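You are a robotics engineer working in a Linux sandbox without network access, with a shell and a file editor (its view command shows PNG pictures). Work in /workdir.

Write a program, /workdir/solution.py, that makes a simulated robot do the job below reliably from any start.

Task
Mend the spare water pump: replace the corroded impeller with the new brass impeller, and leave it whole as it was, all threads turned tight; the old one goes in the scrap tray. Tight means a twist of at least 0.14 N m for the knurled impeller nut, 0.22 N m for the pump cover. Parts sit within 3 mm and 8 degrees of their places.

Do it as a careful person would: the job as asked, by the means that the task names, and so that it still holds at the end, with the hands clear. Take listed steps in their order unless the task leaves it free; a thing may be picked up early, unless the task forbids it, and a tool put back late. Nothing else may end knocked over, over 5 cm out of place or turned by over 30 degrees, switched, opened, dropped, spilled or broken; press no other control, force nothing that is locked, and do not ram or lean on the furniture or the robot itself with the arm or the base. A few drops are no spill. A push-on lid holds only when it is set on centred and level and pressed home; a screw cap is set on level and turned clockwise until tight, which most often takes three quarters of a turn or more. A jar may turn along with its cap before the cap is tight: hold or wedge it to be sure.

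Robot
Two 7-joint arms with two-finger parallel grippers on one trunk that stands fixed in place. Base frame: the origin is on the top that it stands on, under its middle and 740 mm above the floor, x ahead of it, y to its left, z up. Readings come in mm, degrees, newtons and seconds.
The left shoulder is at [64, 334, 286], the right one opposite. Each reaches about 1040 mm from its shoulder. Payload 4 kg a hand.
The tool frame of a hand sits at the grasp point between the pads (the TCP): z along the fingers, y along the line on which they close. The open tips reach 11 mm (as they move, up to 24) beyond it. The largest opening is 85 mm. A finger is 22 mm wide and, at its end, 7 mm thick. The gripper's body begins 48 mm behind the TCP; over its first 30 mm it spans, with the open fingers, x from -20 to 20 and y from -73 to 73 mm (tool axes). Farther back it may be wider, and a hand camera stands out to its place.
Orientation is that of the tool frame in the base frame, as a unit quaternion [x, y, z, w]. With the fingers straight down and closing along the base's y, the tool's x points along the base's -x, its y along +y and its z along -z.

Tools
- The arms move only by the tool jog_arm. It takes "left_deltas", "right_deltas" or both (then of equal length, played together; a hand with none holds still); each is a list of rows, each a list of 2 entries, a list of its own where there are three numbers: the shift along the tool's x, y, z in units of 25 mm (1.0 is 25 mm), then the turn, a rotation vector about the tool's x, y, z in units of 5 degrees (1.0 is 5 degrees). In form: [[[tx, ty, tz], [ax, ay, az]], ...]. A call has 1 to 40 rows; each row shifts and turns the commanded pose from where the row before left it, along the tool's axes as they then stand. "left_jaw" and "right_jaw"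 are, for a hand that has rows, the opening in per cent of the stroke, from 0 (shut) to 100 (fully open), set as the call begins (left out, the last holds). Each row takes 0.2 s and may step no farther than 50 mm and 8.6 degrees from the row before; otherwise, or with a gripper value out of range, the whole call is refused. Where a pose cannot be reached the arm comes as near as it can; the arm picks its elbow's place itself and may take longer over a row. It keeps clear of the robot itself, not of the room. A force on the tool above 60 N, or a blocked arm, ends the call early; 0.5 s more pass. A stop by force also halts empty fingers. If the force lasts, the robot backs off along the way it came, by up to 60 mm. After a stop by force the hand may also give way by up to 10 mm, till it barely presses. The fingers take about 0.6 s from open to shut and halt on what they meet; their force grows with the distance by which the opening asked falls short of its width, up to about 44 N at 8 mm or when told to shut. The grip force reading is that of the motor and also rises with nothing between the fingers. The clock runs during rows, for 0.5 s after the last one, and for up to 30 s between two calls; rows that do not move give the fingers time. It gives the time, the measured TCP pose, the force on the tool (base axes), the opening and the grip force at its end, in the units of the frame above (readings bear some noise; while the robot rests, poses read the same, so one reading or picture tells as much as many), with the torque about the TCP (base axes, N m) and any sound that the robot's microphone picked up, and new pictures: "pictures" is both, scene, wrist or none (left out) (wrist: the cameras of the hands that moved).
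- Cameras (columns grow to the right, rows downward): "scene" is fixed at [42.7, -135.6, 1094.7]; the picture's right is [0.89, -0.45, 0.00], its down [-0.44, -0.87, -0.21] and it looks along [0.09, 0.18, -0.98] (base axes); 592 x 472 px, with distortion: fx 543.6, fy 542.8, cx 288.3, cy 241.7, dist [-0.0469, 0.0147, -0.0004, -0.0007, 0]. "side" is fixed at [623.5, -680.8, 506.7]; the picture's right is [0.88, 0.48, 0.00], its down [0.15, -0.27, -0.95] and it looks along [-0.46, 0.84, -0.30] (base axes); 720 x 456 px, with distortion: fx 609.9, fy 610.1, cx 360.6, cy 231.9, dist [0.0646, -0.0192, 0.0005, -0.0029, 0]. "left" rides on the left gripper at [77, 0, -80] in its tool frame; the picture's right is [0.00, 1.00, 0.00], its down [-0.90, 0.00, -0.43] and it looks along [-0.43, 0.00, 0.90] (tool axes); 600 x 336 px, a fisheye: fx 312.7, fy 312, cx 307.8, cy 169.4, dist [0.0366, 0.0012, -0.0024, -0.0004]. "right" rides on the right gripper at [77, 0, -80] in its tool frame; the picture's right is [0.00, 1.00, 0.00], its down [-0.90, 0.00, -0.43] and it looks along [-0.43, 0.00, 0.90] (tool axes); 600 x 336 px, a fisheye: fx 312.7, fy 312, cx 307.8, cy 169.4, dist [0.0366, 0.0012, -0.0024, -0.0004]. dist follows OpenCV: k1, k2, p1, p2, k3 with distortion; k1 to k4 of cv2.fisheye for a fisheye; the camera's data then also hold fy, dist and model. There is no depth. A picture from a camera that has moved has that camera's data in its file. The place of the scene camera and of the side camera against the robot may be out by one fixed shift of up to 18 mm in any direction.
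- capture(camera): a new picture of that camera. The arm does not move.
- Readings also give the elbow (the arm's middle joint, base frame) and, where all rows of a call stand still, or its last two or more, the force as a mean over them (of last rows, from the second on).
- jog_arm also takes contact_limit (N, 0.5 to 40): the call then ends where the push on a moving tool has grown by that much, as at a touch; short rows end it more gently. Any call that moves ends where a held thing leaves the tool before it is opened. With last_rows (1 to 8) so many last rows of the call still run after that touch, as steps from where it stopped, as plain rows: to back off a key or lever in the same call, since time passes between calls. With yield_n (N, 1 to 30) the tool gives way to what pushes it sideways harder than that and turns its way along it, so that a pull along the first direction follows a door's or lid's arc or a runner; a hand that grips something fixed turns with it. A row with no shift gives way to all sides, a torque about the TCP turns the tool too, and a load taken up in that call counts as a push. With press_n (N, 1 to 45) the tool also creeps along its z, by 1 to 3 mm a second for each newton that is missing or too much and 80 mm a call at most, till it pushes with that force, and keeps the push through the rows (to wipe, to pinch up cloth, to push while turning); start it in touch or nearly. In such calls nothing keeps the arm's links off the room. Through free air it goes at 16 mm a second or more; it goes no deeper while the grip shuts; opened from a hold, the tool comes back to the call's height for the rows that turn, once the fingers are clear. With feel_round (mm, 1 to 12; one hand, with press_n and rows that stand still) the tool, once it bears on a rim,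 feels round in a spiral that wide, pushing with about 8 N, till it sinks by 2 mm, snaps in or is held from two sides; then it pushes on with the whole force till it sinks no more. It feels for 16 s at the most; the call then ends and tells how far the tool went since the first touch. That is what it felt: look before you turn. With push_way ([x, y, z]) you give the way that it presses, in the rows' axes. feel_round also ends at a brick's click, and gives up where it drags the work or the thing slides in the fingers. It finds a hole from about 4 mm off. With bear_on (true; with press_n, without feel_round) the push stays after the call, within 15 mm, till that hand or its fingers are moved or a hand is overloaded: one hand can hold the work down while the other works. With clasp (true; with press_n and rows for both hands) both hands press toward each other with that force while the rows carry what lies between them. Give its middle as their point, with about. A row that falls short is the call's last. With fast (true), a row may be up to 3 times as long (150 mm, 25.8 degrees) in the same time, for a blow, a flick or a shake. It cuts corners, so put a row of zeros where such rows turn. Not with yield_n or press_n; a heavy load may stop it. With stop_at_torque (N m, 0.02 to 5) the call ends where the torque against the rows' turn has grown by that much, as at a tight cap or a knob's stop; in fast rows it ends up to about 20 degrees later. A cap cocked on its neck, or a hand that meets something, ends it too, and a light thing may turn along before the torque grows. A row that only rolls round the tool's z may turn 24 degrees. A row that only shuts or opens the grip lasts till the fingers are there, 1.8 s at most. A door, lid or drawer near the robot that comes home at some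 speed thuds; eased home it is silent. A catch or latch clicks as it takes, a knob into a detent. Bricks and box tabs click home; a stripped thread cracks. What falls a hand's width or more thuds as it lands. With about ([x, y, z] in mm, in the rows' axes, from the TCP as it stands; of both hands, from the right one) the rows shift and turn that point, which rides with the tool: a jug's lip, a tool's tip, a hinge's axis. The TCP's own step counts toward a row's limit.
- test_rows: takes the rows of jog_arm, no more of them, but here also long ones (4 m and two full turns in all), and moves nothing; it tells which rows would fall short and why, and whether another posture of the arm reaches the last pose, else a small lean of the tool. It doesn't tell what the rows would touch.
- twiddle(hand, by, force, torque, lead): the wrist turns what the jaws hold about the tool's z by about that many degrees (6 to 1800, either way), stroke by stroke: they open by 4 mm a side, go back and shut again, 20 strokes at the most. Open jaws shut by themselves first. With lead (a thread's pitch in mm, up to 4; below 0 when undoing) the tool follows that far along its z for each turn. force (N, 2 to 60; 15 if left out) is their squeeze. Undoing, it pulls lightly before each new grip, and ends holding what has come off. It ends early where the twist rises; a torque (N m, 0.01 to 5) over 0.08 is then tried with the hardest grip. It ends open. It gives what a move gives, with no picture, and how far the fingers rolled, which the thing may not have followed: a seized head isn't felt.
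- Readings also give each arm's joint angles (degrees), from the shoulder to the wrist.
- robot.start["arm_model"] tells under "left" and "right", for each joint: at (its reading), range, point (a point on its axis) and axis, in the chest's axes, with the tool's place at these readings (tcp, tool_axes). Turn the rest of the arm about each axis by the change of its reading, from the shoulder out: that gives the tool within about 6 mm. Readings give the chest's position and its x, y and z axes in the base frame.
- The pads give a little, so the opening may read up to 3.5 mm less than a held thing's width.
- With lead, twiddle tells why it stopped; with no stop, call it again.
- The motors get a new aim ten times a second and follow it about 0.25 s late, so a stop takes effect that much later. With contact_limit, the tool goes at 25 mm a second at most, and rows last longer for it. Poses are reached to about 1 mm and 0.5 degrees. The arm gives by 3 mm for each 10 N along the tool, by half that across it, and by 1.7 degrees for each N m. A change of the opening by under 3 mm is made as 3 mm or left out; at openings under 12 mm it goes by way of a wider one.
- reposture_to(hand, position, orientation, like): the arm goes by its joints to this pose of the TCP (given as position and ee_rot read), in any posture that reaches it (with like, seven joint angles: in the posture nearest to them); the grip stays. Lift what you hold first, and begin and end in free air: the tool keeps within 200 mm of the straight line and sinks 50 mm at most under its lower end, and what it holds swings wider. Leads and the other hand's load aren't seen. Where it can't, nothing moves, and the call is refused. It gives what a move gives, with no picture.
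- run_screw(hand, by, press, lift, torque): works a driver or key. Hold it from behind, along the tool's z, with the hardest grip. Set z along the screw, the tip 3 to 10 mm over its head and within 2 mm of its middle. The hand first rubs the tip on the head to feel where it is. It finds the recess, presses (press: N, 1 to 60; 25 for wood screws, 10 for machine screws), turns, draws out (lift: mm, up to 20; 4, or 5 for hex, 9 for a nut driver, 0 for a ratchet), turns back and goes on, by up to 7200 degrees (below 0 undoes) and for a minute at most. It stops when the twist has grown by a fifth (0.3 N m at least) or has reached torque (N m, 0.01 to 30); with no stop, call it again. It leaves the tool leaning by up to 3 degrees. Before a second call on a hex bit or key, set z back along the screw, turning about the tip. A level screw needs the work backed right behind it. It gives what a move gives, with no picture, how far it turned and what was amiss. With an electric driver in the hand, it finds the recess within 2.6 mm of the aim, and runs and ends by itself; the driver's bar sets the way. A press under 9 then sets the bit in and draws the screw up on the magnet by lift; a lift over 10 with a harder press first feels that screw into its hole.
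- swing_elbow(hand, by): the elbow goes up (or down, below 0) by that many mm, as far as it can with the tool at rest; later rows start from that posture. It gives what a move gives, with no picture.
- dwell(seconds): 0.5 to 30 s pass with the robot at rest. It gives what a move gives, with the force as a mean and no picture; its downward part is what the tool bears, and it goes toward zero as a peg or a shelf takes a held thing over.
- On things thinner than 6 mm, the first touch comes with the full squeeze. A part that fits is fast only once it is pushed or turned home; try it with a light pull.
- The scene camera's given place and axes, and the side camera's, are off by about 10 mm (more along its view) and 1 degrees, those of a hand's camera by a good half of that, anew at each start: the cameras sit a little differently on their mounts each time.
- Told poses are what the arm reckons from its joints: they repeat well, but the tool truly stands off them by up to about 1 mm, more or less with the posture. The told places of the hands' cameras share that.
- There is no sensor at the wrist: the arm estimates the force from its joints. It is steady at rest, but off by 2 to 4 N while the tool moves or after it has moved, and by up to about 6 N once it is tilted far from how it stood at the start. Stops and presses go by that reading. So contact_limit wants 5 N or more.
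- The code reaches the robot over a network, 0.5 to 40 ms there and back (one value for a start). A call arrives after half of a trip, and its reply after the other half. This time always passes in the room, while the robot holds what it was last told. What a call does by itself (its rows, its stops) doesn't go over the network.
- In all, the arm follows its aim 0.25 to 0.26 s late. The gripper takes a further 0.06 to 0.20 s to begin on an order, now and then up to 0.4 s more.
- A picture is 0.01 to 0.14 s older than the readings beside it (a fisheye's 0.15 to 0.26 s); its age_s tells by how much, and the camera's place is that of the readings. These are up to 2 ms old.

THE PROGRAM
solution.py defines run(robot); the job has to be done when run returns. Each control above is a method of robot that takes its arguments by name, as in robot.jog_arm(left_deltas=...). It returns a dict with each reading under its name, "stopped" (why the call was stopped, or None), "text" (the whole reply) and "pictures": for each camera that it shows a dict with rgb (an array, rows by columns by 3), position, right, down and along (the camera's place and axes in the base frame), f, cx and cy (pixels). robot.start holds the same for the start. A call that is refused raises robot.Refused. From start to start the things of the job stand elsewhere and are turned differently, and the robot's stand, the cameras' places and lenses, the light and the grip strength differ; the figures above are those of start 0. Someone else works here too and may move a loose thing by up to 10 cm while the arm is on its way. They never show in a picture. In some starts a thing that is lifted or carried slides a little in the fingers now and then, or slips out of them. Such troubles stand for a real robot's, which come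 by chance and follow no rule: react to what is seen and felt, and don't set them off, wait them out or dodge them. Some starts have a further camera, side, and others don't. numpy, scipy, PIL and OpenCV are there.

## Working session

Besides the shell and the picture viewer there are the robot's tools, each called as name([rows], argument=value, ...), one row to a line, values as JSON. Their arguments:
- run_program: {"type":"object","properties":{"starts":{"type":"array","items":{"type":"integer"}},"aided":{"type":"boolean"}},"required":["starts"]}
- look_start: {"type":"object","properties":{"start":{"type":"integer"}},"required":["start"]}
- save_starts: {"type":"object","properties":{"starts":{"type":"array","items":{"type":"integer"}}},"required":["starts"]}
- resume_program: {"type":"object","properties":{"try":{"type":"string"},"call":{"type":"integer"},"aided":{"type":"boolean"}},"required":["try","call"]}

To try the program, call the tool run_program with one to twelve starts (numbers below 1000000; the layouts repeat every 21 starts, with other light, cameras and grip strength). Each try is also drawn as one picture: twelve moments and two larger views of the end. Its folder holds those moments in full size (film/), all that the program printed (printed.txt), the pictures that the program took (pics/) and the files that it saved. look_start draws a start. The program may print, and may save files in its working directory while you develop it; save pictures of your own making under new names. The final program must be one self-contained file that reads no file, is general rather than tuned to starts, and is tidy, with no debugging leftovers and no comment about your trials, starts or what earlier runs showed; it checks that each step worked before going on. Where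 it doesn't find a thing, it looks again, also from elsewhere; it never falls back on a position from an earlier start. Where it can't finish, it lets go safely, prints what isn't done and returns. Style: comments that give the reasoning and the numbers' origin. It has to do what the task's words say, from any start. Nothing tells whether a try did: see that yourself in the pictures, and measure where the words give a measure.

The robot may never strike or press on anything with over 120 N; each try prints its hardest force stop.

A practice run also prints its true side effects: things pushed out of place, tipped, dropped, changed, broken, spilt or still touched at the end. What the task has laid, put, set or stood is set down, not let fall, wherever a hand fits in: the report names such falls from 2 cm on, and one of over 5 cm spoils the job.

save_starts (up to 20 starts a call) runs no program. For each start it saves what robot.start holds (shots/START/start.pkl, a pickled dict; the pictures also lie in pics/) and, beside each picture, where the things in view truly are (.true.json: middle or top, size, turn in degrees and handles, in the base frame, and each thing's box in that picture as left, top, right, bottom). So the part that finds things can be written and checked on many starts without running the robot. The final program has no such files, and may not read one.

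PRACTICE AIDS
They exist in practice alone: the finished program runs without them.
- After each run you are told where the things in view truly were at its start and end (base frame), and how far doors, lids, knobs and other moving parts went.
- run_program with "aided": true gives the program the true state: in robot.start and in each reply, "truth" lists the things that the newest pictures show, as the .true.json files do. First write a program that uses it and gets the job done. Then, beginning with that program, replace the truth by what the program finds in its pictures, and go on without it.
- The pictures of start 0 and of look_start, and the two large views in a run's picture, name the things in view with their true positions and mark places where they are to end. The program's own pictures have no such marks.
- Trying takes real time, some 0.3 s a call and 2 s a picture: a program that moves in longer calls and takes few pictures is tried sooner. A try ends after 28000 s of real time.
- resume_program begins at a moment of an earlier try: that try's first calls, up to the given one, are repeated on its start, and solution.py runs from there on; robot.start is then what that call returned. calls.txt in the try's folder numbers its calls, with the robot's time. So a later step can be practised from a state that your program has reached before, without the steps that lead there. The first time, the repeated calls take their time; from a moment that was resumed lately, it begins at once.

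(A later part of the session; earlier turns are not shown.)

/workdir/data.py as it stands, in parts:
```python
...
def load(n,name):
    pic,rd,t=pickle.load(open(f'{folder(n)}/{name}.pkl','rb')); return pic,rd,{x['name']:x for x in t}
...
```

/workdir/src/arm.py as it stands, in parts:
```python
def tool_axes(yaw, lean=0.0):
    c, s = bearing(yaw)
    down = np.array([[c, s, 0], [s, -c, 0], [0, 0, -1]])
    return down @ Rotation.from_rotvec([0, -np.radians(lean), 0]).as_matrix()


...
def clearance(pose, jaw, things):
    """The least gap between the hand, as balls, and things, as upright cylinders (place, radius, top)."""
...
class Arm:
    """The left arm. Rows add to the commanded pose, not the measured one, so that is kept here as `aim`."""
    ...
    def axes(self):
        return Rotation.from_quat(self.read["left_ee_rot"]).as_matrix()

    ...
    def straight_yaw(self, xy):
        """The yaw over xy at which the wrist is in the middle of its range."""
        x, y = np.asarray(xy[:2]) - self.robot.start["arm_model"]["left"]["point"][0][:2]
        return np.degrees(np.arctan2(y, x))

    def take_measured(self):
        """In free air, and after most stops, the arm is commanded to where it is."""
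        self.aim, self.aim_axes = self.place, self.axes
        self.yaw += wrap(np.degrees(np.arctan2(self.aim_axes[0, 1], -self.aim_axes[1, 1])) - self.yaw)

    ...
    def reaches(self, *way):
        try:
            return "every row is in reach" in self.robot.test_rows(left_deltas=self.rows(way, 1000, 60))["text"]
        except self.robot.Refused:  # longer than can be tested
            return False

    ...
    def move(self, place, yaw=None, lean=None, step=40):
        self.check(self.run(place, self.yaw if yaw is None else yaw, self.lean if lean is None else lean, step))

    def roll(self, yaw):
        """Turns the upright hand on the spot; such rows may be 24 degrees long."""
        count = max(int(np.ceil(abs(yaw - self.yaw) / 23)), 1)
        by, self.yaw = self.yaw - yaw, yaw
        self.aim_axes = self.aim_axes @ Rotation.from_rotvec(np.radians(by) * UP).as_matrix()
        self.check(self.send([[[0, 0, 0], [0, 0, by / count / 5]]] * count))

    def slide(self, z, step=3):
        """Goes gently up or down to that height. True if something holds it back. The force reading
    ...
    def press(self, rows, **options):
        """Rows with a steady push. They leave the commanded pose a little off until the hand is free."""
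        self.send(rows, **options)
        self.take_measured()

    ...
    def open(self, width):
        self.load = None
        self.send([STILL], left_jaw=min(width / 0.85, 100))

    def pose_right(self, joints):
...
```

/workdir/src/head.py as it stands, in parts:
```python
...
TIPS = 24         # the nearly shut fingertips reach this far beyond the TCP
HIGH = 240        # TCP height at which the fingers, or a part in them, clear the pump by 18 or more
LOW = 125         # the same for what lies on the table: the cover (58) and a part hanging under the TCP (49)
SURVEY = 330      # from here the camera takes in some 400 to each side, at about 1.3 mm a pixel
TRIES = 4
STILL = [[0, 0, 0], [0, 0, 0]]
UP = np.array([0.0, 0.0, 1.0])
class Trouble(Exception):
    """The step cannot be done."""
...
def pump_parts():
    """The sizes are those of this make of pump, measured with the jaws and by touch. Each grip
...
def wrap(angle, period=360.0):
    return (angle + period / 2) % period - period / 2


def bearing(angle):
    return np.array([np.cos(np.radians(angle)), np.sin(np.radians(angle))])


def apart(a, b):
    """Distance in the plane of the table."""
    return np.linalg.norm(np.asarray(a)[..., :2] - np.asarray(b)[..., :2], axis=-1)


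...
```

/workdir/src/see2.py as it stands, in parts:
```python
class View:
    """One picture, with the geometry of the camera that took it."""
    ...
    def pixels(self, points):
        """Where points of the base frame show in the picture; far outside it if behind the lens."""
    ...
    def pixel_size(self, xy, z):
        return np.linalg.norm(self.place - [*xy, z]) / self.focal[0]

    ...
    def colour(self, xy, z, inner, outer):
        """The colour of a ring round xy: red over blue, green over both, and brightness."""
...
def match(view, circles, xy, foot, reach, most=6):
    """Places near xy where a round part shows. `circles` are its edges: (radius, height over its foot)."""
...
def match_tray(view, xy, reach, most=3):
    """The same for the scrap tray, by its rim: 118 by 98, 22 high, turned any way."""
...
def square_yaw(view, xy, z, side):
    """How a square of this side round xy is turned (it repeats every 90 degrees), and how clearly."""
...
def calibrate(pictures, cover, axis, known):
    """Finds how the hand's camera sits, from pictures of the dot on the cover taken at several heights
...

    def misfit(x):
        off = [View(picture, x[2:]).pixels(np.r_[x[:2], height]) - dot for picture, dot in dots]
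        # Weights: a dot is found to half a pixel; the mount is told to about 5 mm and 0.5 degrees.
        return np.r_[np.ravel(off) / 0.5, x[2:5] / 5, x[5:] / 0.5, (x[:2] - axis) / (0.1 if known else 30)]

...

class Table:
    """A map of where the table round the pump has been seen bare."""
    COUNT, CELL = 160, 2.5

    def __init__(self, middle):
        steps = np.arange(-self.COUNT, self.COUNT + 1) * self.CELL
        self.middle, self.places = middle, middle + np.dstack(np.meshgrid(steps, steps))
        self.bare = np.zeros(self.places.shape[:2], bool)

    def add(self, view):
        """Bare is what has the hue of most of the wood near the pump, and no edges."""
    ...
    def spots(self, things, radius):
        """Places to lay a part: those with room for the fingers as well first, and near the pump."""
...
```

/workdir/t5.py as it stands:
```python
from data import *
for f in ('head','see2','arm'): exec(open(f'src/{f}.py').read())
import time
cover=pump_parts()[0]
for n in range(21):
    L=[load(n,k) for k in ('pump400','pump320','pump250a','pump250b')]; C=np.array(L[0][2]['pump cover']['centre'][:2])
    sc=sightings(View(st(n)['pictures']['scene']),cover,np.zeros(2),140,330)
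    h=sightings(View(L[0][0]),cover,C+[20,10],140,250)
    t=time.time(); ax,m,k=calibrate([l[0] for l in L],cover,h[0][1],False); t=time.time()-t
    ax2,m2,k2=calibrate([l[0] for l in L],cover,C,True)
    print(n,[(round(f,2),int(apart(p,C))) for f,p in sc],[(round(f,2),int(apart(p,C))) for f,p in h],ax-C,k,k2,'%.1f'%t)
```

```bash
cd /workdir && python3 - <<'E'
s=open('/workdir/src/see2.py').read()
a=s.index('    def misfit(x):'); b=s.index('class Table:')
s=s[:a]+'''    def misses(x):
        """How far each picture puts the dot from x[:2], in mm."""
        views = [(View(picture, x[2:]), dot) for picture, dot in dots]
        return np.array([(view.pixels(np.r_[x[:2], height]) - dot) * view.pixel_size(x[:2], height) for view, dot in views])

    def misfit(x):
        # Weights: the arm's poses are good to about 0.5; the mount is told to about 5, and 0.5 degrees.
        return np.r_[misses(x).ravel() / 0.5, x[2:5] / 5, x[5:] / 0.5, (x[:2] - axis) / (0.05 if known else 30)]

    for edges, reach in ((cover.edges, 25), (cover.edges[:1], 5)):  # the whole cover, then its dot alone
        views = [View(picture, guess[2:]) for picture in pictures]
        dots = [(view.picture, view.pixels(np.r_[place, height])) for view in views
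                for _, place in match(view, edges, guess[:2], cover.seat, reach, 1)]
        for loss in ("soft_l1", "cauchy"):  # a glint taken for the dot loses its weight
            guess = least_squares(misfit, guess, loss=loss, f_scale=3).x
    return guess[:2], guess[2:], int(np.sum(np.linalg.norm(misses(guess).reshape(-1, 2), axis=1) < 2))


'''+s[b:]
open('/workdir/src/see.py','w').write(s)
E
rm src/see2.py; sed -i 's/see2/see/' t5.py; python3 t5.py | sed -E 's/\[\(.*\)\] //' | paste - - -
cat > src/job.py <<'E'
class Job:
    """Every trip starts and ends with the hand upright at HIGH over the pump."""

    def __init__(self, robot):
        self.robot, self.arm = robot, Arm(robot)
        self.parts = self.cover, self.diffuser, self.nut, self.old, self.new = pump_parts()
        self.scene = View(robot.start["pictures"]["scene"])
        self.mount = np.zeros(6)
        self.axis = self.tray = self.table = None
        self.yaws = None        # the least and greatest yaw that the hand can take over the pump
        self.cover_pictures = []
        self.grips = []         # (closing direction, TCP) while the fingers were on the pump
        self.way_back = []

    # ----- getting about

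    def fold_right_arm(self):
        """Shoulder to wrist joint angles that stand the right arm over its own base, inside the table's
        outline and clear of the left arm's reach. The upper arm is stood up first, so that the swing
        stays over the base; the left hand moves in before the right forearm takes its place."""
        swing = self.arm.read["right_joint angles"][0]
        self.arm.pose_right([swing, 0, swing - 8, 88, 0, 92])
        self.arm.pose_right([-20, 0, -20, 88, 0, 92])
        self.arm.move([250, -50, 400], -90)
        self.arm.pose_right([-73, 20, -108, 80, 0, 45])

    def follow(self, way):
        for pose in way:
            self.way_back.append(self.arm.pose)
            self.arm.move(*pose)

    def leave(self):
        while self.way_back:
            self.arm.move(*self.way_back[-1])
            self.way_back.pop()

    def things(self, but=None):
        """What stands on the table, as upright cylinders: the pump with its terminal box and outlet,
        the pump's head, the tray, and the parts."""
        things = [(self.axis, 76, 150), (self.axis, 48, 198), (self.tray, 60, 22)]
        things += [(part.place, part.radius, part.top) for part in self.parts if not part.in_pump and part is not but]
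        return [thing for thing in things if thing[0] is not None]

    @staticmethod
    def grip_place(part, xy, foot, yaw, lean):
        """The TCP for holding a part. The pads bear some 17 beyond the TCP, so the hand leans about that
        point; it is raised by what their corners, 11 to the side, then dip."""
        pinch = np.r_[xy, foot + part.grip - 17 + 11 * np.sin(np.radians(lean)) / 2]
        return pinch - 17 * tool_axes(yaw, lean)[:, 2]

    def route(self, part, xy, yaw, leans, chosen=False):
        """A way to just over a place on the table, with the hand at some multiple of 45 from `yaw` and
        leaning as little as it can; None if there is none. Where the place was `chosen`, not given,
        the camera too has to be over known ground."""
        things = self.things(but=part)
        known, jaw = self.table.known(self.things()), part.width + 14
        yaw += 45 * round((self.arm.straight_yaw(xy) - yaw) / 45)
        # The right forearm overhangs a part of the table. The hand gets under it from a place beside it.
        sides = [xy + radius * bearing(angle) for radius in (120, 180) for angle in range(0, 360, 30)]
        sides = sorted(filter(known, sides), key=lambda side: apart(side, self.axis) + apart(side, xy))
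        for lean in leans:
            grips = []
            for to_yaw in yaw + np.arange(-180, 181, 45):
                grip = (self.grip_place(part, xy, 0, to_yaw, lean), to_yaw, lean)
                gap, sure = clearance(grip, jaw, things), known(xy + 80 * bearing(to_yaw))
                if gap > 2 and (sure or not chosen):
                    grips.append((abs(to_yaw - self.arm.yaw) / 15 - min(gap, 20) - 15 * sure, grip))
            grips = [grip for _, grip in sorted(grips, key=lambda one: one[0])]
            for side in [None, *sides]:
                for place, to_yaw, _ in grips:
                    # From 50 over its top the camera sees a part just as it saw the cover's dot.
                    way = [np.r_[place[:2], HIGH], np.r_[place[:2], part.top + 50]]
                    if side is not None:
                        way[:1] = np.r_[side, HIGH], np.r_[side, LOW], np.r_[place[:2], LOW]
                        if min(clearance((at, to_yaw, lean), jaw, things) for at in np.linspace(*way[1:3], 6)) < 10:
                            continue
                    way = [(at, to_yaw, lean) for at in way]
                    if self.arm.reaches(*way, (place - 5 * UP, to_yaw, lean)):
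                        return way
        return None

    def pump_yaw(self, yaw, period):
        """Of the yaws that repeat this one, that nearest to the middle of the hand's range over the pump."""
        middle = np.mean(self.yaws)
        return middle + wrap(yaw - middle, period)

    def over_pump(self, z, yaw=None):
        self.arm.move([*self.axis, z], yaw, 0)

    # ----- finding things

    def look(self):
        view = View(self.robot.capture(camera="left")["pictures"]["left"], self.mount)
        if self.table:
            self.table.add(view)
        return view

    def survey(self, guesses, z):
        """Views from over these places and then from a ring round the trunk. The hand keeps within 300
        of the trunk, where the room is free at this height, and turns so that it gets there."""
        guesses = [xy * min(1, 300 / apart(xy, (0, 0))) for xy in guesses]
        for xy in guesses + [220 * bearing(angle) for angle in (-20, -60, 20, -100, -140)]:
            for turn in (0, 45, -45, 90, -90):
                yaw = self.arm.yaw + turn
                way = [(np.r_[self.arm.aim[:2], z], self.arm.yaw, 0), (np.r_[xy, z], yaw, 0)]
                if self.arm.reaches(*way):
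                    self.follow(way)
                    yield self.look()
                    self.leave()
                    break

    def search(self, name, find, guesses):
        """Looks from one place after another until `find` sees the thing clearly, or takes the best of
        all. Gives its place and the view of it."""
        best = (0.5, None, None)
        guesses = [xy + share * (self.axis - xy) for xy in guesses for share in (0, 0.5)]
        for view in self.survey(guesses, SURVEY):
            best = max([best] + [(fit, xy, view) for fit, xy in find(view)], key=lambda one: one[0])
            if best[0] > 0.68:  # other things on the table fit by up to 0.64
                break
        self.leave()
        if best[1] is None:
            raise Trouble(f"the {name} is nowhere to be seen")
        return best[1:]

    def note(self, part, xy, view):
        part.place = xy
        if part.square:  # the hub is an octagon with its corners on the square's axes
            part.yaw = square_yaw(view, xy, part.foot + part.top, part.square)[0] + 22.5

    def find_part(self, part):
        """Finds a part anywhere on the table, looking first where it was, or where the scene camera had it."""
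        def find(view):
            return [(fit, xy) for fit, xy in sightings(view, part, self.axis, part.foot, 400) if apart(xy, self.axis) > 70]
        guesses = [xy for _, xy in find(self.scene)[:1]] if part.place is None else [part.place]
        self.note(part, *self.search(part.name, find, guesses))

    def find_tray(self):
        def find(view):
            return [(fit, xy) for fit, xy in match_tray(view, self.axis, 350) if apart(xy, self.axis) > 110]
        guesses = [xy for _, xy in find(self.scene)[:1]] if self.tray is None else [self.tray]
        self.tray, _ = self.search("scrap tray", find, guesses)

    def find_pump(self):
        cover = self.cover
        guesses = [xy for _, xy in sightings(self.scene, cover, (0, 0), cover.seat, 330)[:2]]
        for view in self.survey(guesses, 400):
            for _, xy in sightings(view, cover, self.arm.aim[:2], cover.seat, 200)[:2]:
                if self.sight_pump(xy):
                    return
        raise Trouble("the pump is nowhere to be seen")

    def yaw_range(self, xy):
        """The yaws at which the hand can work on a pump at xy: of the stretches that allow a quarter
        turn with some to spare, that which has the camera facing most nearly ahead."""
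        def works(yaw):
            return self.arm.reaches(*[(np.r_[xy, z], yaw, 0) for z in (self.arm.aim[2], 155)])
        yaws = 15 * (round(self.arm.straight_yaw(xy) / 15) + np.arange(-11, 14))
        stretches = [list(stretch) for good, stretch in groupby(yaws, works) if good]
        return min(((one[0], one[-1]) for one in stretches if one[-1] - one[0] > 100),
                   key=lambda ends: abs(np.mean(ends)), default=None)

    def sight_pump(self, xy):
        """Calibrates on what looks like the cover. A picture of one, as on the leaflet, fails here,
        because it does not keep its place between the views."""
        yaws = self.yaw_range(xy) if apart(xy, (0, 0)) < 330 else None
        if yaws is None:
            return False
        start, pictures = self.arm.pose, []
        for z, share in ((400, 0.5), (SURVEY, 0), (250, 0), (250, 0.33), (250, 0.67), (250, 1), (SURVEY, 1), (SURVEY, 0.5)):
            pose = (np.r_[xy, z], yaws[0] + share * np.ptp(yaws), 0)
            if self.arm.reaches(pose):
                self.arm.move(*pose)
                pictures.append(self.look().picture)
        axis, mount, agreeing = calibrate(pictures, self.cover, xy, known=False)
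        if agreeing < 5:
            self.arm.move(*start)
            return False
        self.axis, self.mount, self.cover_pictures = axis, mount, pictures
        self.yaws = self.yaw_range(axis) or yaws
        self.table = Table(axis)
        for picture in pictures:
            self.table.add(View(picture, mount))
        self.way_back.clear()
        self.over_pump(HIGH, np.mean(self.yaws))
        return True

    def find_shaft(self):
        """Reads how the shaft's square is turned, where it shows bright in the old impeller's hub. The
        camera is brought nearly over it, so that the stud on it hides nothing."""
        readings = []
        for turn in (0, 30, -30, 45, -45):
            yaw = np.mean(self.yaws) + turn
            pose = (np.r_[self.axis - 60 * bearing(yaw), 205], yaw, 0)
            if len(readings) < 3 and self.arm.reaches(pose):
                self.follow([pose])
                view, foot = self.look(), self.old.seat
                seen = sightings(view, self.old, self.axis, foot, 6)
                readings.append(square_yaw(view, seen[0][1] if seen else self.axis, foot + self.old.top, self.old.square))
                self.leave()
        total = sum(clarity * np.exp(4j * np.radians(yaw)) for yaw, clarity in readings)
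        if abs(total) < 0.3:
            raise Trouble("the square of the shaft cannot be made out")
        self.old.yaw = self.new.seat_yaw = np.degrees(np.angle(total)) / 4 + 22.5

    def feel_axis(self):
        """Shut on a part of the pump, the hand is drawn onto its axis along the line of closing."""
        self.grips.append((self.arm.axes[:2, 1], self.arm.place[:2]))

    def refine_axis(self):
        """Grips at several yaws give the axis to a few tenths, and that steadies the calibration."""
        ways, places = np.array(self.grips).transpose(1, 0, 2)
        self.axis = self.axis + np.linalg.lstsq(ways, np.sum(ways * (places - self.axis), axis=1), rcond=0.2)[0]

    # ----- taking and laying

    def grasp(self, part, place):
        """From straight over a part: down and shut. If the fingertips land on it, it stands higher than thought."""
        arm = self.arm
        arm.open(part.width + 14)
        if arm.slide(place[2], step=4):
            arm.move(arm.aim + 2 * UP)
        arm.grip(part)
        part.yaw += wrap(arm.yaw - part.yaw, 45)  # the pads turn it until they lie on its flats
        self.twist = arm.yaw - part.yaw

    def pick(self, part, leans):
        """Takes a part from the table. It is looked at from close by, since it may have been moved."""
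        arm = self.arm
        for _ in range(TRIES + 1):
            way = self.route(part, part.place, part.yaw, leans)
            if way is None:
                self.find_part(part)
                continue
            arm.open(part.width + 14)
            self.follow(way)
            view, believed = self.look(), part.place
            seen = sightings(view, part, believed, part.foot, 40)
            if seen:
                self.note(part, seen[0][1], view)
                yaw = arm.yaw + wrap(part.yaw - arm.yaw, 45)
                if apart(part.place, believed) < 8 and abs(yaw - arm.yaw) < 8:
                    place = self.grip_place(part, part.place, part.foot, yaw, arm.lean)
                    self.follow([(np.r_[place[:2], part.top + TIPS + 12], yaw, arm.lean)])
                    self.grasp(part, place)
                    self.lean = arm.lean
                    arm.move(place + 30 * UP, step=10)
                    self.leave()
                    return
            self.leave()
            if not seen:
                self.find_part(part)
        raise Trouble(f"the hand cannot get at the {part.name}")

    def lay(self, part, way, foot):
        """Sets the held part down at the end of that way. False, and the part kept, if something is under it."""
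        arm = self.arm
        self.follow(way)
        rest = self.grip_place(part, arm.aim[:2], foot, arm.yaw, arm.lean)[2]
        # A part that has slid in the fingers touches a little early; the lowest thing about is 12 high.
        landed = arm.slide(rest - 8) and arm.place[2] < rest + 11
        if landed:
            arm.open(part.width + 14)
            part.place, part.foot = (arm.place + 17 * arm.axes[:, 2])[:2], foot
            part.yaw = arm.yaw - self.twist
        arm.move(np.r_[arm.aim[:2], way[-1][0][2]])
        if landed:
            view = self.look()
            for _, xy in sightings(view, part, part.place, foot, 15)[:1]:
                self.note(part, xy, view)
        self.leave()
        return landed

    def lay_aside(self, part):
        """Lays the held part on bare table, where the upright hand can take it again."""
        for tried, xy in enumerate(self.table.spots(self.things(but=part), part.radius)):
            way = self.route(part, xy, self.arm.yaw, [0], chosen=True)
            if way and self.lean:
                way = self.route(part, xy, way[-1][1], [self.lean], chosen=True)
            if way and self.lay(part, way, 0):
                return
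            if tried > 25:
                break
        raise Trouble(f"there is no room to lay the {part.name}")

    def take_out(self, part):
        """Takes a part off the pump, unscrewing it if need be."""
        arm = self.arm
        arm.open(part.width + 14)
        self.over_pump(HIGH, self.stroke()[0] if part.turns else self.pump_yaw(part.yaw, 45))
        foot = part.seat + part.loose * part.turns * part.pitch
        self.follow([(np.r_[self.axis, foot + part.top + TIPS + 12], arm.yaw, 0)])
        self.grasp(part, np.r_[self.axis, foot + part.grip])
        self.lean = 0
        if part.turns:
            self.unscrew(part)
        elif part is self.diffuser:
            part.seat_yaw = part.yaw
        if arm.slide(self.clear_of_pump(part), step=4):
            raise Trouble(f"the {part.name} is stuck on the pump")
        part.in_pump, part.place, part.foot = False, self.axis, 0
        self.way_back[-1] = (np.r_[self.axis, HIGH], arm.yaw, 0)
        self.leave()

    @staticmethod
    def clear_of_pump(part):
        """The TCP height at which a held part is 8 over the highest that can be under it, the diffuser."""
        return 178 + part.grip

    def take(self, part, leans=(0, 20)):
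        if part.in_pump:
            self.take_out(part)
        else:
            self.pick(part, leans)

    def recover(self, part):
        """After a slip or a missed grip: where is the part now?"""
        arm = self.arm
        arm.take_measured()
        arm.open(part.width + 14)
        part.place = arm.place[:2]
        arm.move(np.r_[arm.aim[:2], max(arm.aim[2], min(arm.aim[2] + 40, HIGH))])
        self.leave()
        self.over_pump(HIGH, np.clip(arm.yaw, *self.yaws))
        view = self.look()
        part.in_pump = any(sightings(view, part, self.axis, part.seat + rise, 8) for rise in (0, 10, 20))
        if not part.in_pump:
            self.find_part(part)

    def persist(self, part, attempt):
        for _ in range(TRIES):
            try:
                if attempt(part):
                    return
            except Slip as slip:
                print(f"{slip}: looking for it")
                self.recover(part)
        raise Trouble(f"{TRIES} tries with the {part.name} have failed")

    # ----- threads

    def stroke(self):
        """The ends of a stroke. It is a multiple of 45 long, so that each new grip meets flats."""
        half = np.ptp(self.yaws) // 45 * 45 / 2
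        return np.mean(self.yaws) - half, np.mean(self.yaws) + half

    def regrip(self, part, yaw, turns_off):
        """Takes a new hold on a threaded part that is so many turns from tight."""
        self.arm.open(part.width + 14)
        self.arm.roll(yaw)
        self.over_pump(part.seat + part.grip + part.pitch * np.clip(turns_off, 0, part.turns))
        self.arm.grip(part)

    def unscrew(self, part):
        """Strokes anticlockwise, from a grip at the stroke's start, until a light pull lifts the part.
        The arm's give takes up the rise within a stroke."""
        arm, (low, high) = self.arm, self.stroke()
        turned = part.loose * part.turns
        while turned < part.turns + 3:
            self.feel_axis()
            arm.roll(high)
            self.feel_axis()
            self.refine_axis()
            turned += (high - low) / 360
            if turned > part.turns - 0.3:
                part.loose = True
                if not arm.slide(arm.aim[2] + 8, step=2):
                    self.twist = arm.yaw - part.yaw
                    return
            self.regrip(part, low, turned)
        raise Trouble(f"the {part.name} does not come off")

    def screw_on(self, part):
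        """Strokes clockwise until the part is tight. False if it never is.

        The full grip is the torque limiter: at 0.5 N m on the nut and 1 N m on the cover, well over what
        is asked, the flats begin to prise the fingers apart. The opening shows that far more surely than
        the noisy torque reading does, so both are asked for, in short steps near the thread's end."""
        arm, (low, high) = self.arm, self.stroke()
        turned = 0
        while turned < part.turns + 2:
            self.regrip(part, high, part.turns - turned)
            arm.move(arm.aim - (0.5 + part.pitch * (high - low) / 360) * UP)  # a light push all through the stroke
            arm.roll(high - np.clip(360 * (part.turns - 0.2 - turned), 0, high - low))
            narrowest, twist = arm.read["left_width"], 0
            while arm.yaw > low + 1:
                arm.roll(max(arm.yaw - 6, low))
                narrowest, twist = min(narrowest, arm.read["left_width"]), max(twist, arm.read["left_ft_torque"][2])
                if arm.read["left_width"] > narrowest + 0.5 and twist > 2 * part.tight:
                    print(f"The {part.name} is tight: {twist:.2f} N m.")
                    return True
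            turned += (high - low) / 360
        return False

    def stands_home(self, part):
        """Feels the height of a part's top with the shut fingertips: a cocked one jams tight too high."""
        arm, top = self.arm, part.seat + part.top + TIPS
        arm.open(part.width + 14)
        self.over_pump(top + 10)
        arm.open(0)
        home = arm.slide(top - 6, step=2) and arm.place[2] < top + 2
        self.over_pump(top + 10)
        return home

    def seat(self, part):
        """Lowers the held part into the pump and lets go. False, and the part kept, if it does not go in."""
        arm = self.arm
        rest = part.seat + part.turns * part.pitch + part.grip

        def is_in():  # a part that misses stops at least 4 too high
            return arm.place[2] < rest + 2

        self.over_pump(HIGH, self.stroke()[1] if part.turns else self.pump_yaw(part.seat_yaw + self.twist, 90))
        self.follow([(np.r_[self.axis, self.clear_of_pump(part)], arm.yaw, 0)])
        arm.slide(rest - 6)
        if not is_in():
            arm.press([STILL] * 2, press_n=8, feel_round=4)
        if not is_in() and part.square:  # on the shaft but turned a little: rock it by 10 degrees each way
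            arm.press([[[0, 0, 0], [0, 0, 0.4 * way]] for way in [1] * 5 + [-1] * 10 + [1] * 5], press_n=6)
        part.in_pump = is_in()
        if part.in_pump:
            arm.open(part.width + 14)
        else:
            arm.move(arm.aim + 15 * UP, step=10)
        arm.take_measured()
        return part.in_pump

    # ----- the steps

    def put_aside(self, part):
        if part.in_pump:
            self.take_out(part)
            self.lay_aside(part)
        return True

    def scrap(self, part):
        self.find_tray()
        if part.in_pump or apart(part.place, self.tray) > 40:
            self.take(part)
            way = self.route(part, self.tray, self.arm.yaw, [self.lean])
            if not (way and self.lay(part, way, 4)):  # the tray's floor is 4 high
                self.lay_aside(part)
            return False
        return True

    def refit(self, part):
        self.take(part)
        if self.lean or not self.seat(part):  # a new, upright grip is needed
            self.leave()
            self.lay_aside(part)
            return False
        home = not part.turns or (self.screw_on(part) and self.stands_home(part))
        self.arm.open(part.width + 14)
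        self.way_back[-1] = (np.r_[self.axis, HIGH], self.arm.yaw, 0)
        self.leave()
        return home

    def steps(self):
        def step(attempt, part):
            return lambda: self.persist(part, attempt)
        return [
            ("fold the right arm away", self.fold_right_arm),
            ("find the pump", self.find_pump),
            ("find the scrap tray", self.find_tray),
            ("find the brass impeller", lambda: self.find_part(self.new)),
            ("unscrew the cover", step(self.put_aside, self.cover)),
            ("calibrate on the felt axis", self.recalibrate),
            ("lift out the diffuser ring", step(self.put_aside, self.diffuser)),
            ("unscrew the nut", step(self.put_aside, self.nut)),
            ("find the shaft", self.find_shaft),
            ("put the corroded impeller in the scrap tray", step(self.scrap, self.old)),
            ("fit the brass impeller", step(self.refit, self.new)),
            ("screw the nut tight", step(self.refit, self.nut)),
            ("put the diffuser ring back", step(self.refit, self.diffuser)),
            ("screw the cover tight", step(self.refit, self.cover))]

    def recalibrate(self):
        _, self.mount, _ = calibrate(self.cover_pictures, self.cover, self.axis, known=True)

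    def let_go(self):
        """Sets down what is held, straight under the hand, and goes up."""
        arm = self.arm
        arm.take_measured()
        if arm.load:
            arm.slide(TIPS, step=4)
            arm.open(arm.load.width + 14)
        self.leave()


def run(robot):
    job = Job(robot)
    steps = job.steps()
    for done, (_, step) in enumerate(steps):
        try:
            step()
        except (Trouble, robot.Refused) as trouble:
            print(f"Stopped: {trouble}. Not done: {'; '.join(name for name, _ in steps[done:])}.")
            try:
                job.let_go()
            except (Trouble, robot.Refused) as further:
                print(f"The hand could not be cleared: {further}.")
            return
    print("The pump is mended.")
E
cat > src/hook.py <<'E'


# ======================= DEV HOOK (not in the final program) =======================
import functools, pickle, time, traceback
_L = open('log.txt', 'w'); _T = {}; _N = {'reach': 0, 'look': 0}; _J = []; _NOTE = []
np.set_printoptions(precision=1, suppress=True, linewidth=200)
_NAMES = {'pump cover': 'pump cover', 'diffuser ring': 'diffuser ring', 'impeller nut': 'knurled impeller nut', 'corroded impeller': 'corroded impeller', 'brass impeller': 'new brass impeller'}
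def _log(*a): print(*a, file=_L, flush=True)
def _truth(r):
    for t in r.get('truth') or []: _T[t['name']] = t
def _true(part):
    t = _T.get(_NAMES[part.name]); return t and (np.array(t['centre']), t.get('yaw'), t.get('tilt'), t.get('foot_top_z'))
_send = Arm.send
def _send2(self, rows, **o):
    try: return _send(self, rows, **o)
    finally:
        r = self.read; _truth(r); heard = [l for l in r['text'].split('\n') if 'heard' in l]
        _log(f"    t={r['time_s']:.1f} n={len(rows)} {o} p={self.place} d={self.place - self.aim} yaw={self.yaw:.0f} lean={self.lean} F={r['left_ft_force']} Tz={r['left_ft_torque'][2]} w={r['left_width']} g={r['left_finger_force']}", (r['stopped'] or '')[:150], *heard)
        if heard: _NOTE.append(f"t={r['time_s']:.0f} {heard[0][:60]}")
        if 'feel_round' in o or 'press_n' in o: _NOTE.append(f"t={r['time_s']:.0f} {'feel' if 'feel_round' in o else 'rock'} {self.load and self.load.name} z={self.place[2]}")
Arm.send = _send2
_reaches = Arm.reaches
def _reaches2(self, *w): _N['reach'] += 1; return _reaches(self, *w)
Arm.reaches = _reaches2
def _look(self):
    r = self.robot.capture(camera='left'); _truth(r); _N['look'] += 1
    view = View(r['pictures']['left'], self.mount)
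    pickle.dump((view.picture, self.mount, self.arm.pose, r.get('truth'), list(_J)), open(f"look{_N['look']:02d}.pkl", 'wb'))
    _log('    LOOK', _N['look'])
    if self.table: self.table.add(view)
    return view
Job.look = _look
_sightings = sightings
def sightings(view, part, xy, foot, reach):
    out = _sightings(view, part, xy, foot, reach); t = _true(part)
    raw = match(view, part.edges, xy, foot, reach, 1)
    _log('    SEE', part.name, [(round(f, 2), p) for f, p in out[:3]], 'raw', [(round(f, 2), p, np.round(view.colour(p, foot + part.patch[0], *part.patch[1:]), 2).tolist()) for f, p in raw], 'true', t)
    return out
def _wrap(name):
    f = getattr(Job, name)
    @functools.wraps(f)
    def g(self, *a, **k):
        part = next((x for x in a if isinstance(x, Part)), None); n = _N['reach']
        _J.append(name + (':' + part.name if part else '')); _log('>' * len(_J), _J[-1], f"t={self.arm.read['time_s']:.0f}")
        if name == 'seat' and _T:
            self.look(); t = _true(part)
            if t: _log('    INHAND', part.name, self.arm.axes.T @ (t[0] - self.arm.place) - [0, 0, part.grip - part.top / 2], 'tilt', t[2], 'yaw err', t[1] is not None and wrap(t[1] + 22.5 - (self.arm.yaw - self.twist), 90))
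        try:
            out = f(self, *a, **k)
            if name == 'route': _log('    ROUTE', a[1], a[3], out and [(p, y, l) for p, y, l in out], 'tests', _N['reach'] - n)
            elif name in ('sight_pump', 'recalibrate'): _log('    AXIS', out, self.axis, np.round(self.mount, 2).tolist(), self.yaws, _true(self.cover))
            elif name == 'find_shaft': _log('    SHAFT', self.old.yaw - 22.5, _true(self.old))
            elif name == 'find_tray': _log('    TRAY', self.tray, _T.get('scrap tray', {}).get('centre'))
            elif name in ('find_part', 'lay', 'recover'): _log('    PART', out, part.place, round(part.yaw - 22.5, 1), part.in_pump, _true(part))
            elif out is not None: _log('    =', name, out)
            if out is False and name in ('seat', 'lay', 'screw_on', 'stands_home', 'sight_pump'): _NOTE.append(f"t={self.arm.read['time_s']:.0f} FALSE {_J[-1]}")
            return out
        except Exception as e:
            _log('    !!', name, repr(e)); raise
        finally: _J.pop()
    setattr(Job, name, g)
for _n in 'find_pump sight_pump find_tray find_part find_shaft recalibrate route pick lay lay_aside take_out recover unscrew screw_on stands_home seat put_aside scrap refit let_go'.split(): _wrap(_n)
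_run = run
def run(robot):
    _truth(robot.start); box = []; init = Job.__init__
    def init2(self, r): init(self, r); box.append(self)
    Job.__init__ = init2
    try: _run(robot)
    except Exception: traceback.print_exc(); _log(traceback.format_exc())
    print(f"t={box[0].arm.read['time_s']:.0f}", _N, *_NOTE[:14], sep=' | ')
E
cat > build.sh <<'E'
#!/bin/sh
# build.sh [dev [extra.py]] -> solution.py
cd /workdir
cat src/head.py src/see.py src/arm.py src/job.py > solution.py
[ "$1" = dev ] && cat src/hook.py >> solution.py
[ -n "$2" ] && cat "$2" >> solution.py
python3 -c "import ast;ast.parse(open('solution.py').read())" && wc -l solution.py
E
chmod +x build.sh; ./build.sh dev
```

```text
0 [-0.77  1.11] 4 4 0.2	1 [ 0.35 -1.04] 4 4 0.3	2 [1.14 0.35] 4 4 0.3
3 [ 1.31 -0.16] 4 4 0.3	4 [1.76 1.1 ] 4 4 0.2	5 [-0.42 -1.12] 4 4 0.2
6 [-0.61  0.95] 4 4 0.2	7 [1.04 0.04] 4 4 0.2	8 [0.93 1.25] 4 4 0.3
9 [-0.54  0.52] 4 4 0.2	10 [ 0.17 -0.85] 4 4 0.2	11 [ 1.06 -1.28] 4 4 0.2
12 [1.53 0.62] 4 4 0.3	13 [0.65 0.3 ] 4 4 0.2	14 [-0.68 -0.07] 4 4 0.3
15 [ 0.19 -0.15] 4 4 0.3	16 [-0.74  0.97] 4 4 0.3	17 [-0.28  1.79] 4 4 0.3
18 [1.02 0.65] 4 4 0.3	19 [-0.73 -0.15] 4 4 0.3	20 [0.27 0.23] 4 4 0.3
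1051 solution.py
```

run_program(starts=[0,3], aided=true)

```text
start 0: the program ran to its end; ended at 462 s after 320 calls; force stops 0; side effects: none; picture: runs/028_start0/film.png
truly, at the start (base frame, mm): new brass impeller middle [262.0, -32.0, 12.0], turned 66.0 degrees; pump cover middle [150.0, -130.0, 169.0], turned 90.0 degrees; scrap tray top [130.0, 60.0, 4.0], turned 0.0 degrees
truly, at the end (base frame, mm): new brass impeller middle [262.0, -32.0, 12.0], turned 66.0 degrees; diffuser ring middle [269.0, -250.0, 15.0], turned 45.0 degrees; knurled impeller nut middle [188.0, -269.0, 7.0], turned -38.0 degrees; pump cover middle [-10.0, -148.0, 29.0], turned -180.0 degrees; corroded impeller middle [290.0, -149.0, 12.0], turned -178.0 degrees; scrap tray top [130.0, 60.0, 4.0], turned 0.0 degrees; scrap tray middle [130.0, 60.0, 11.0], turned 90.0 degrees; yoke middle [145.0, 236.0, 19.0], turned 90.0 degrees
Stopped: 4 tries with the corroded impeller have failed. Not done: put the corroded impeller in the scrap tray; fit the brass impeller; screw the nut tight; put the diffuser ring back; screw the cover tight.
t=462 | {'reach': 87, 'look': 28}

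start 3: the program ran to its end; ended at 498 s after 435 calls; force stops 0; side effects: none; picture: runs/028_start3/film.png
truly, at the start (base frame, mm): new brass impeller middle [168.0, -278.0, 12.0], turned 5.0 degrees; pump cover middle [20.0, -200.0, 169.0], turned 0.0 degrees; scrap tray top [210.0, -180.0, 4.0], turned -90.0 degrees; leaflet middle [370.0, 91.0, 133.0], turned 9.0 degrees; yoke middle [386.0, -195.0, 19.0], turned 0.0 degrees; feed auger middle [465.0, -324.0, 24.0], turned 0.0 degrees; small enamel cup middle [490.0, -230.0, 17.0], turned 0.0 degrees; scrap tray middle [210.0, -180.0, 11.0], turned 0.0 degrees; grinding ring middle [608.0, -327.0, 37.0], turned 0.0 degrees; grinding plate middle [668.0, -327.0, 37.0], turned 0.0 degrees
truly, at the end (base frame, mm): new brass impeller middle [168.0, -278.0, 12.0], turned 5.0 degrees; knurled impeller nut middle [70.0, -79.0, 7.0], turned 98.0 degrees; pump cover middle [-140.0, -159.0, 29.0], turned -45.0 degrees; corroded impeller middle [139.0, -78.0, 12.0], turned -45.0 degrees; scrap tray top [210.0, -180.0, 4.0], turned -90.0 degrees; scrap tray middle [210.0, -180.0, 11.0], turned 0.0 degrees; yoke middle [386.0, -195.0, 19.0], turned 0.0 degrees
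Stopped: 4 tries with the corroded impeller have failed. Not done: put the corroded impeller in the scrap tray; fit the brass impeller; screw the nut tight; put the diffuser ring back; screw the cover tight.
t=498 | {'reach': 81, 'look': 28}
```

```bash
cd /workdir && grep -v "^    t=" runs/028_start0/log.txt | cut -c1-260 | head -90
```

```text
> find_pump t=15
    SEE pump cover [(0.77, array([ 127.2, -116.6])), (0.36, array([-87.4,   3.2]))] raw [(0.77, array([ 127.2, -116.6]), [-0.5, 0.01, 5.0])] true (array([ 150., -130.,  169.]), 90.0, 0, [140.0, 198.0])
    LOOK 1
    SEE pump cover [(0.67, array([ 147.4, -125.7])), (0.41, array([-37.3, -37.7]))] raw [(0.67, array([ 147.4, -125.7]), [-0.31, 0.03, 5.14])] true (array([ 150., -130.,  169.]), 90.0, 0, [140.0, 198.0])
>> sight_pump t=18
    LOOK 2
    LOOK 3
    LOOK 4
    LOOK 5
    LOOK 6
    LOOK 7
    LOOK 8
    LOOK 9
    AXIS True [ 149.3 -128.6] [-2.54, -2.26, 1.39, 0.24, -0.03, 0.01] (np.int64(-240), np.int64(120)) (array([ 150., -130.,  169.]), 90.0, 0, [140.0, 198.0])
> find_tray t=47
    LOOK 10
    TRAY [131.2  60. ] [130.0, 60.0, 11.0]
> find_part:brass impeller t=57
    SEE brass impeller [(0.92, array([239. , -15.2])), (0.38, array([124.1, 238.9]))] raw [(0.92, array([239. , -15.2]), [0.55, 0.19, 5.31])] true (array([262., -32.,  12.]), 66.0, 0, [0.0, 24.0])
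    LOOK 11
    SEE brass impeller [(0.91, array([261., -31.])), (0.38, array([ 98.2, 237.6]))] raw [(0.91, array([261., -31.]), [0.12, 0.06, 5.55])] true (array([262., -32.,  12.]), 66.0, 0, [0.0, 24.0])
    PART None [261. -31.] -24.8 False (array([262., -32.,  12.]), 66.0, 0, [0.0, 24.0])
> put_aside:pump cover t=64
>> take_out:pump cover t=64
>>> unscrew:pump cover t=78
>> lay_aside:pump cover t=103
>>> route:pump cover t=103
    ROUTE [ -10.7 -148.6] [0] [(array([ -10.7, -148.6,  240. ]), np.float64(-150.0), 0), (array([ -10.7, -148.6,  108. ]), np.float64(-150.0), 0)] tests 1
>>> lay:pump cover t=103
    LOOK 12
    SEE pump cover [(0.68, array([ -10.7, -146.4]))] raw [(0.68, array([ -10.7, -146.4]), [-0.48, 0.08, 4.57])] true (array([ -10., -148.,   29.]), -180.0, 0, [0.0, 58.0])
    PART True [ -10.7 -146.4] -307.5 False (array([ -10., -148.,   29.]), -180.0, 0, [0.0, 58.0])
    = put_aside True
> recalibrate t=128
    AXIS None [ 149.2 -128.7] [-2.61, -2.31, 1.47, 0.23, -0.01, 0.11] (np.int64(-240), np.int64(120)) (array([ -10., -148.,   29.]), -180.0, 0, [0.0, 58.0])
> put_aside:diffuser ring t=128
>> take_out:diffuser ring t=128
>> lay_aside:diffuser ring t=143
>>> route:diffuser ring t=143
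    ROUTE [ 269.3 -248.6] [0] [(array([ 269.3, -248.6,  240. ]), np.float64(-90.0), 0), (array([ 269.3, -248.6,   80. ]), np.float64(-90.0), 0)] tests 1
>>> lay:diffuser ring t=143
    LOOK 13
    SEE diffuser ring [(0.75, array([ 268.3, -248.9]))] raw [(0.75, array([ 268.3, -248.9]), [0.1, 0.07, 3.54])] true (array([ 269., -250.,   15.]), 45.0, 0, [0.0, 30.0])
    PART True [ 268.3 -248.9] -67.5 False (array([ 269., -250.,   15.]), 45.0, 0, [0.0, 30.0])
    = put_aside True
> put_aside:impeller nut t=158
>> take_out:impeller nut t=158
>>> unscrew:impeller nut t=169
>> lay_aside:impeller nut t=264
>>> route:impeller nut t=264
    ROUTE [ 269.3 -158.6] [0] None tests 0
>>> route:impeller nut t=264
    ROUTE [ 279.3 -118.6] [0] None tests 0
>>> route:impeller nut t=264
    ROUTE [ 129.3 -258.6] [0] None tests 9
>>> route:impeller nut t=264
    ROUTE [ 189.3 -268.6] [0] [(array([ 189.3, -268.6,  240. ]), np.float64(-15.0), 0), (array([ 189.3, -268.6,   64. ]), np.float64(-15.0), 0)] tests 1
>>> lay:impeller nut t=264
    LOOK 14
    SEE impeller nut [(0.94, array([ 190.4, -265.8])), (0.36, array([ 196.4, -270. ]))] raw [(0.94, array([ 190.4, -265.8]), [0.13, 0.05, 4.86])] true (array([ 188., -269.,    7.]), -38.0, 0, [0.0, 14.0])
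    PART True [ 190.4 -265.8] -172.5 False (array([ 188., -269.,    7.]), -38.0, 0, [0.0, 14.0])
    = put_aside True
> find_shaft t=282
    LOOK 15
    SEE corroded impeller [(0.45, array([ 152.7, -129. ])), (0.43, array([ 150.1, -128.6]))] raw [(0.45, array([ 152.7, -129. ]), [0.0, 0.12, 2.81])] true (array([ 150., -130.,  140.]), 90.0, 0, [128.0, 152.0])
    LOOK 16
    SEE corroded impeller [(0.46, array([ 148.3, -129. ])), (0.44, array([ 150.6, -128.5]))] raw [(0.46, array([ 148.3, -129. ]), [0.0, 0.11, 2.87])] true (array([ 150., -130.,  140.]), 90.0, 0, [128.0, 152.0])
    LOOK 17
    SEE corroded impeller [(0.61, array([ 149.9, -129. ])), (0.36, array([ 150.3, -123.4])), (0.36, array([ 145.5, -125.9]))] raw [(0.61, array([ 149.9, -129. ]), [0.07, 0.27, 3.46])] true (array([ 150., -130.,  140.]), 90.0, 0, [128.0, 152.0])
    SHAFT 2.438858 (array([ 150., -130.,  140.]), 90.0, 0, [128.0, 152.0])
> scrap:corroded impeller t=313
>> find_tray t=313
    LOOK 18
    TRAY [127.3  58.8] [130.0, 60.0, 11.0]
>> take_out:corroded impeller t=322
>> route:corroded impeller t=338
    ROUTE [127.3  58.8] [0] None tests 0
>> lay_aside:corroded impeller t=338
>>> route:corroded impeller t=338
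    ROUTE [ 289.3 -148.6] [0] [(array([ 289.3, -148.6,  240. ]), np.float64(-110.06114196777344), 0), (array([ 289.3, -148.6,   74. ]), np.float64(-110.06114196777344), 0)] tests 1
>>> lay:corroded impeller t=338
    LOOK 19
    SEE corroded impeller [(0.75, array([ 288.4, -150. ]))] raw [(0.75, array([ 288.4, -150. ]), [0.05, 0.29, 3.83])] true (array([ 289., -151.,   12.]), 47.0, 0, [0.0, 24.0])
    PART True [ 288.4 -150. ] -41.7 False (array([ 289., -151.,   12.]), 47.0, 0, [0.0, 24.0])
    = scrap False
> scrap:corroded impeller t=351
>> find_tray t=351
    LOOK 20
    TRAY [130.6  60.1] [130.0, 60.0, 11.0]
>> pick:corroded impeller t=360
```

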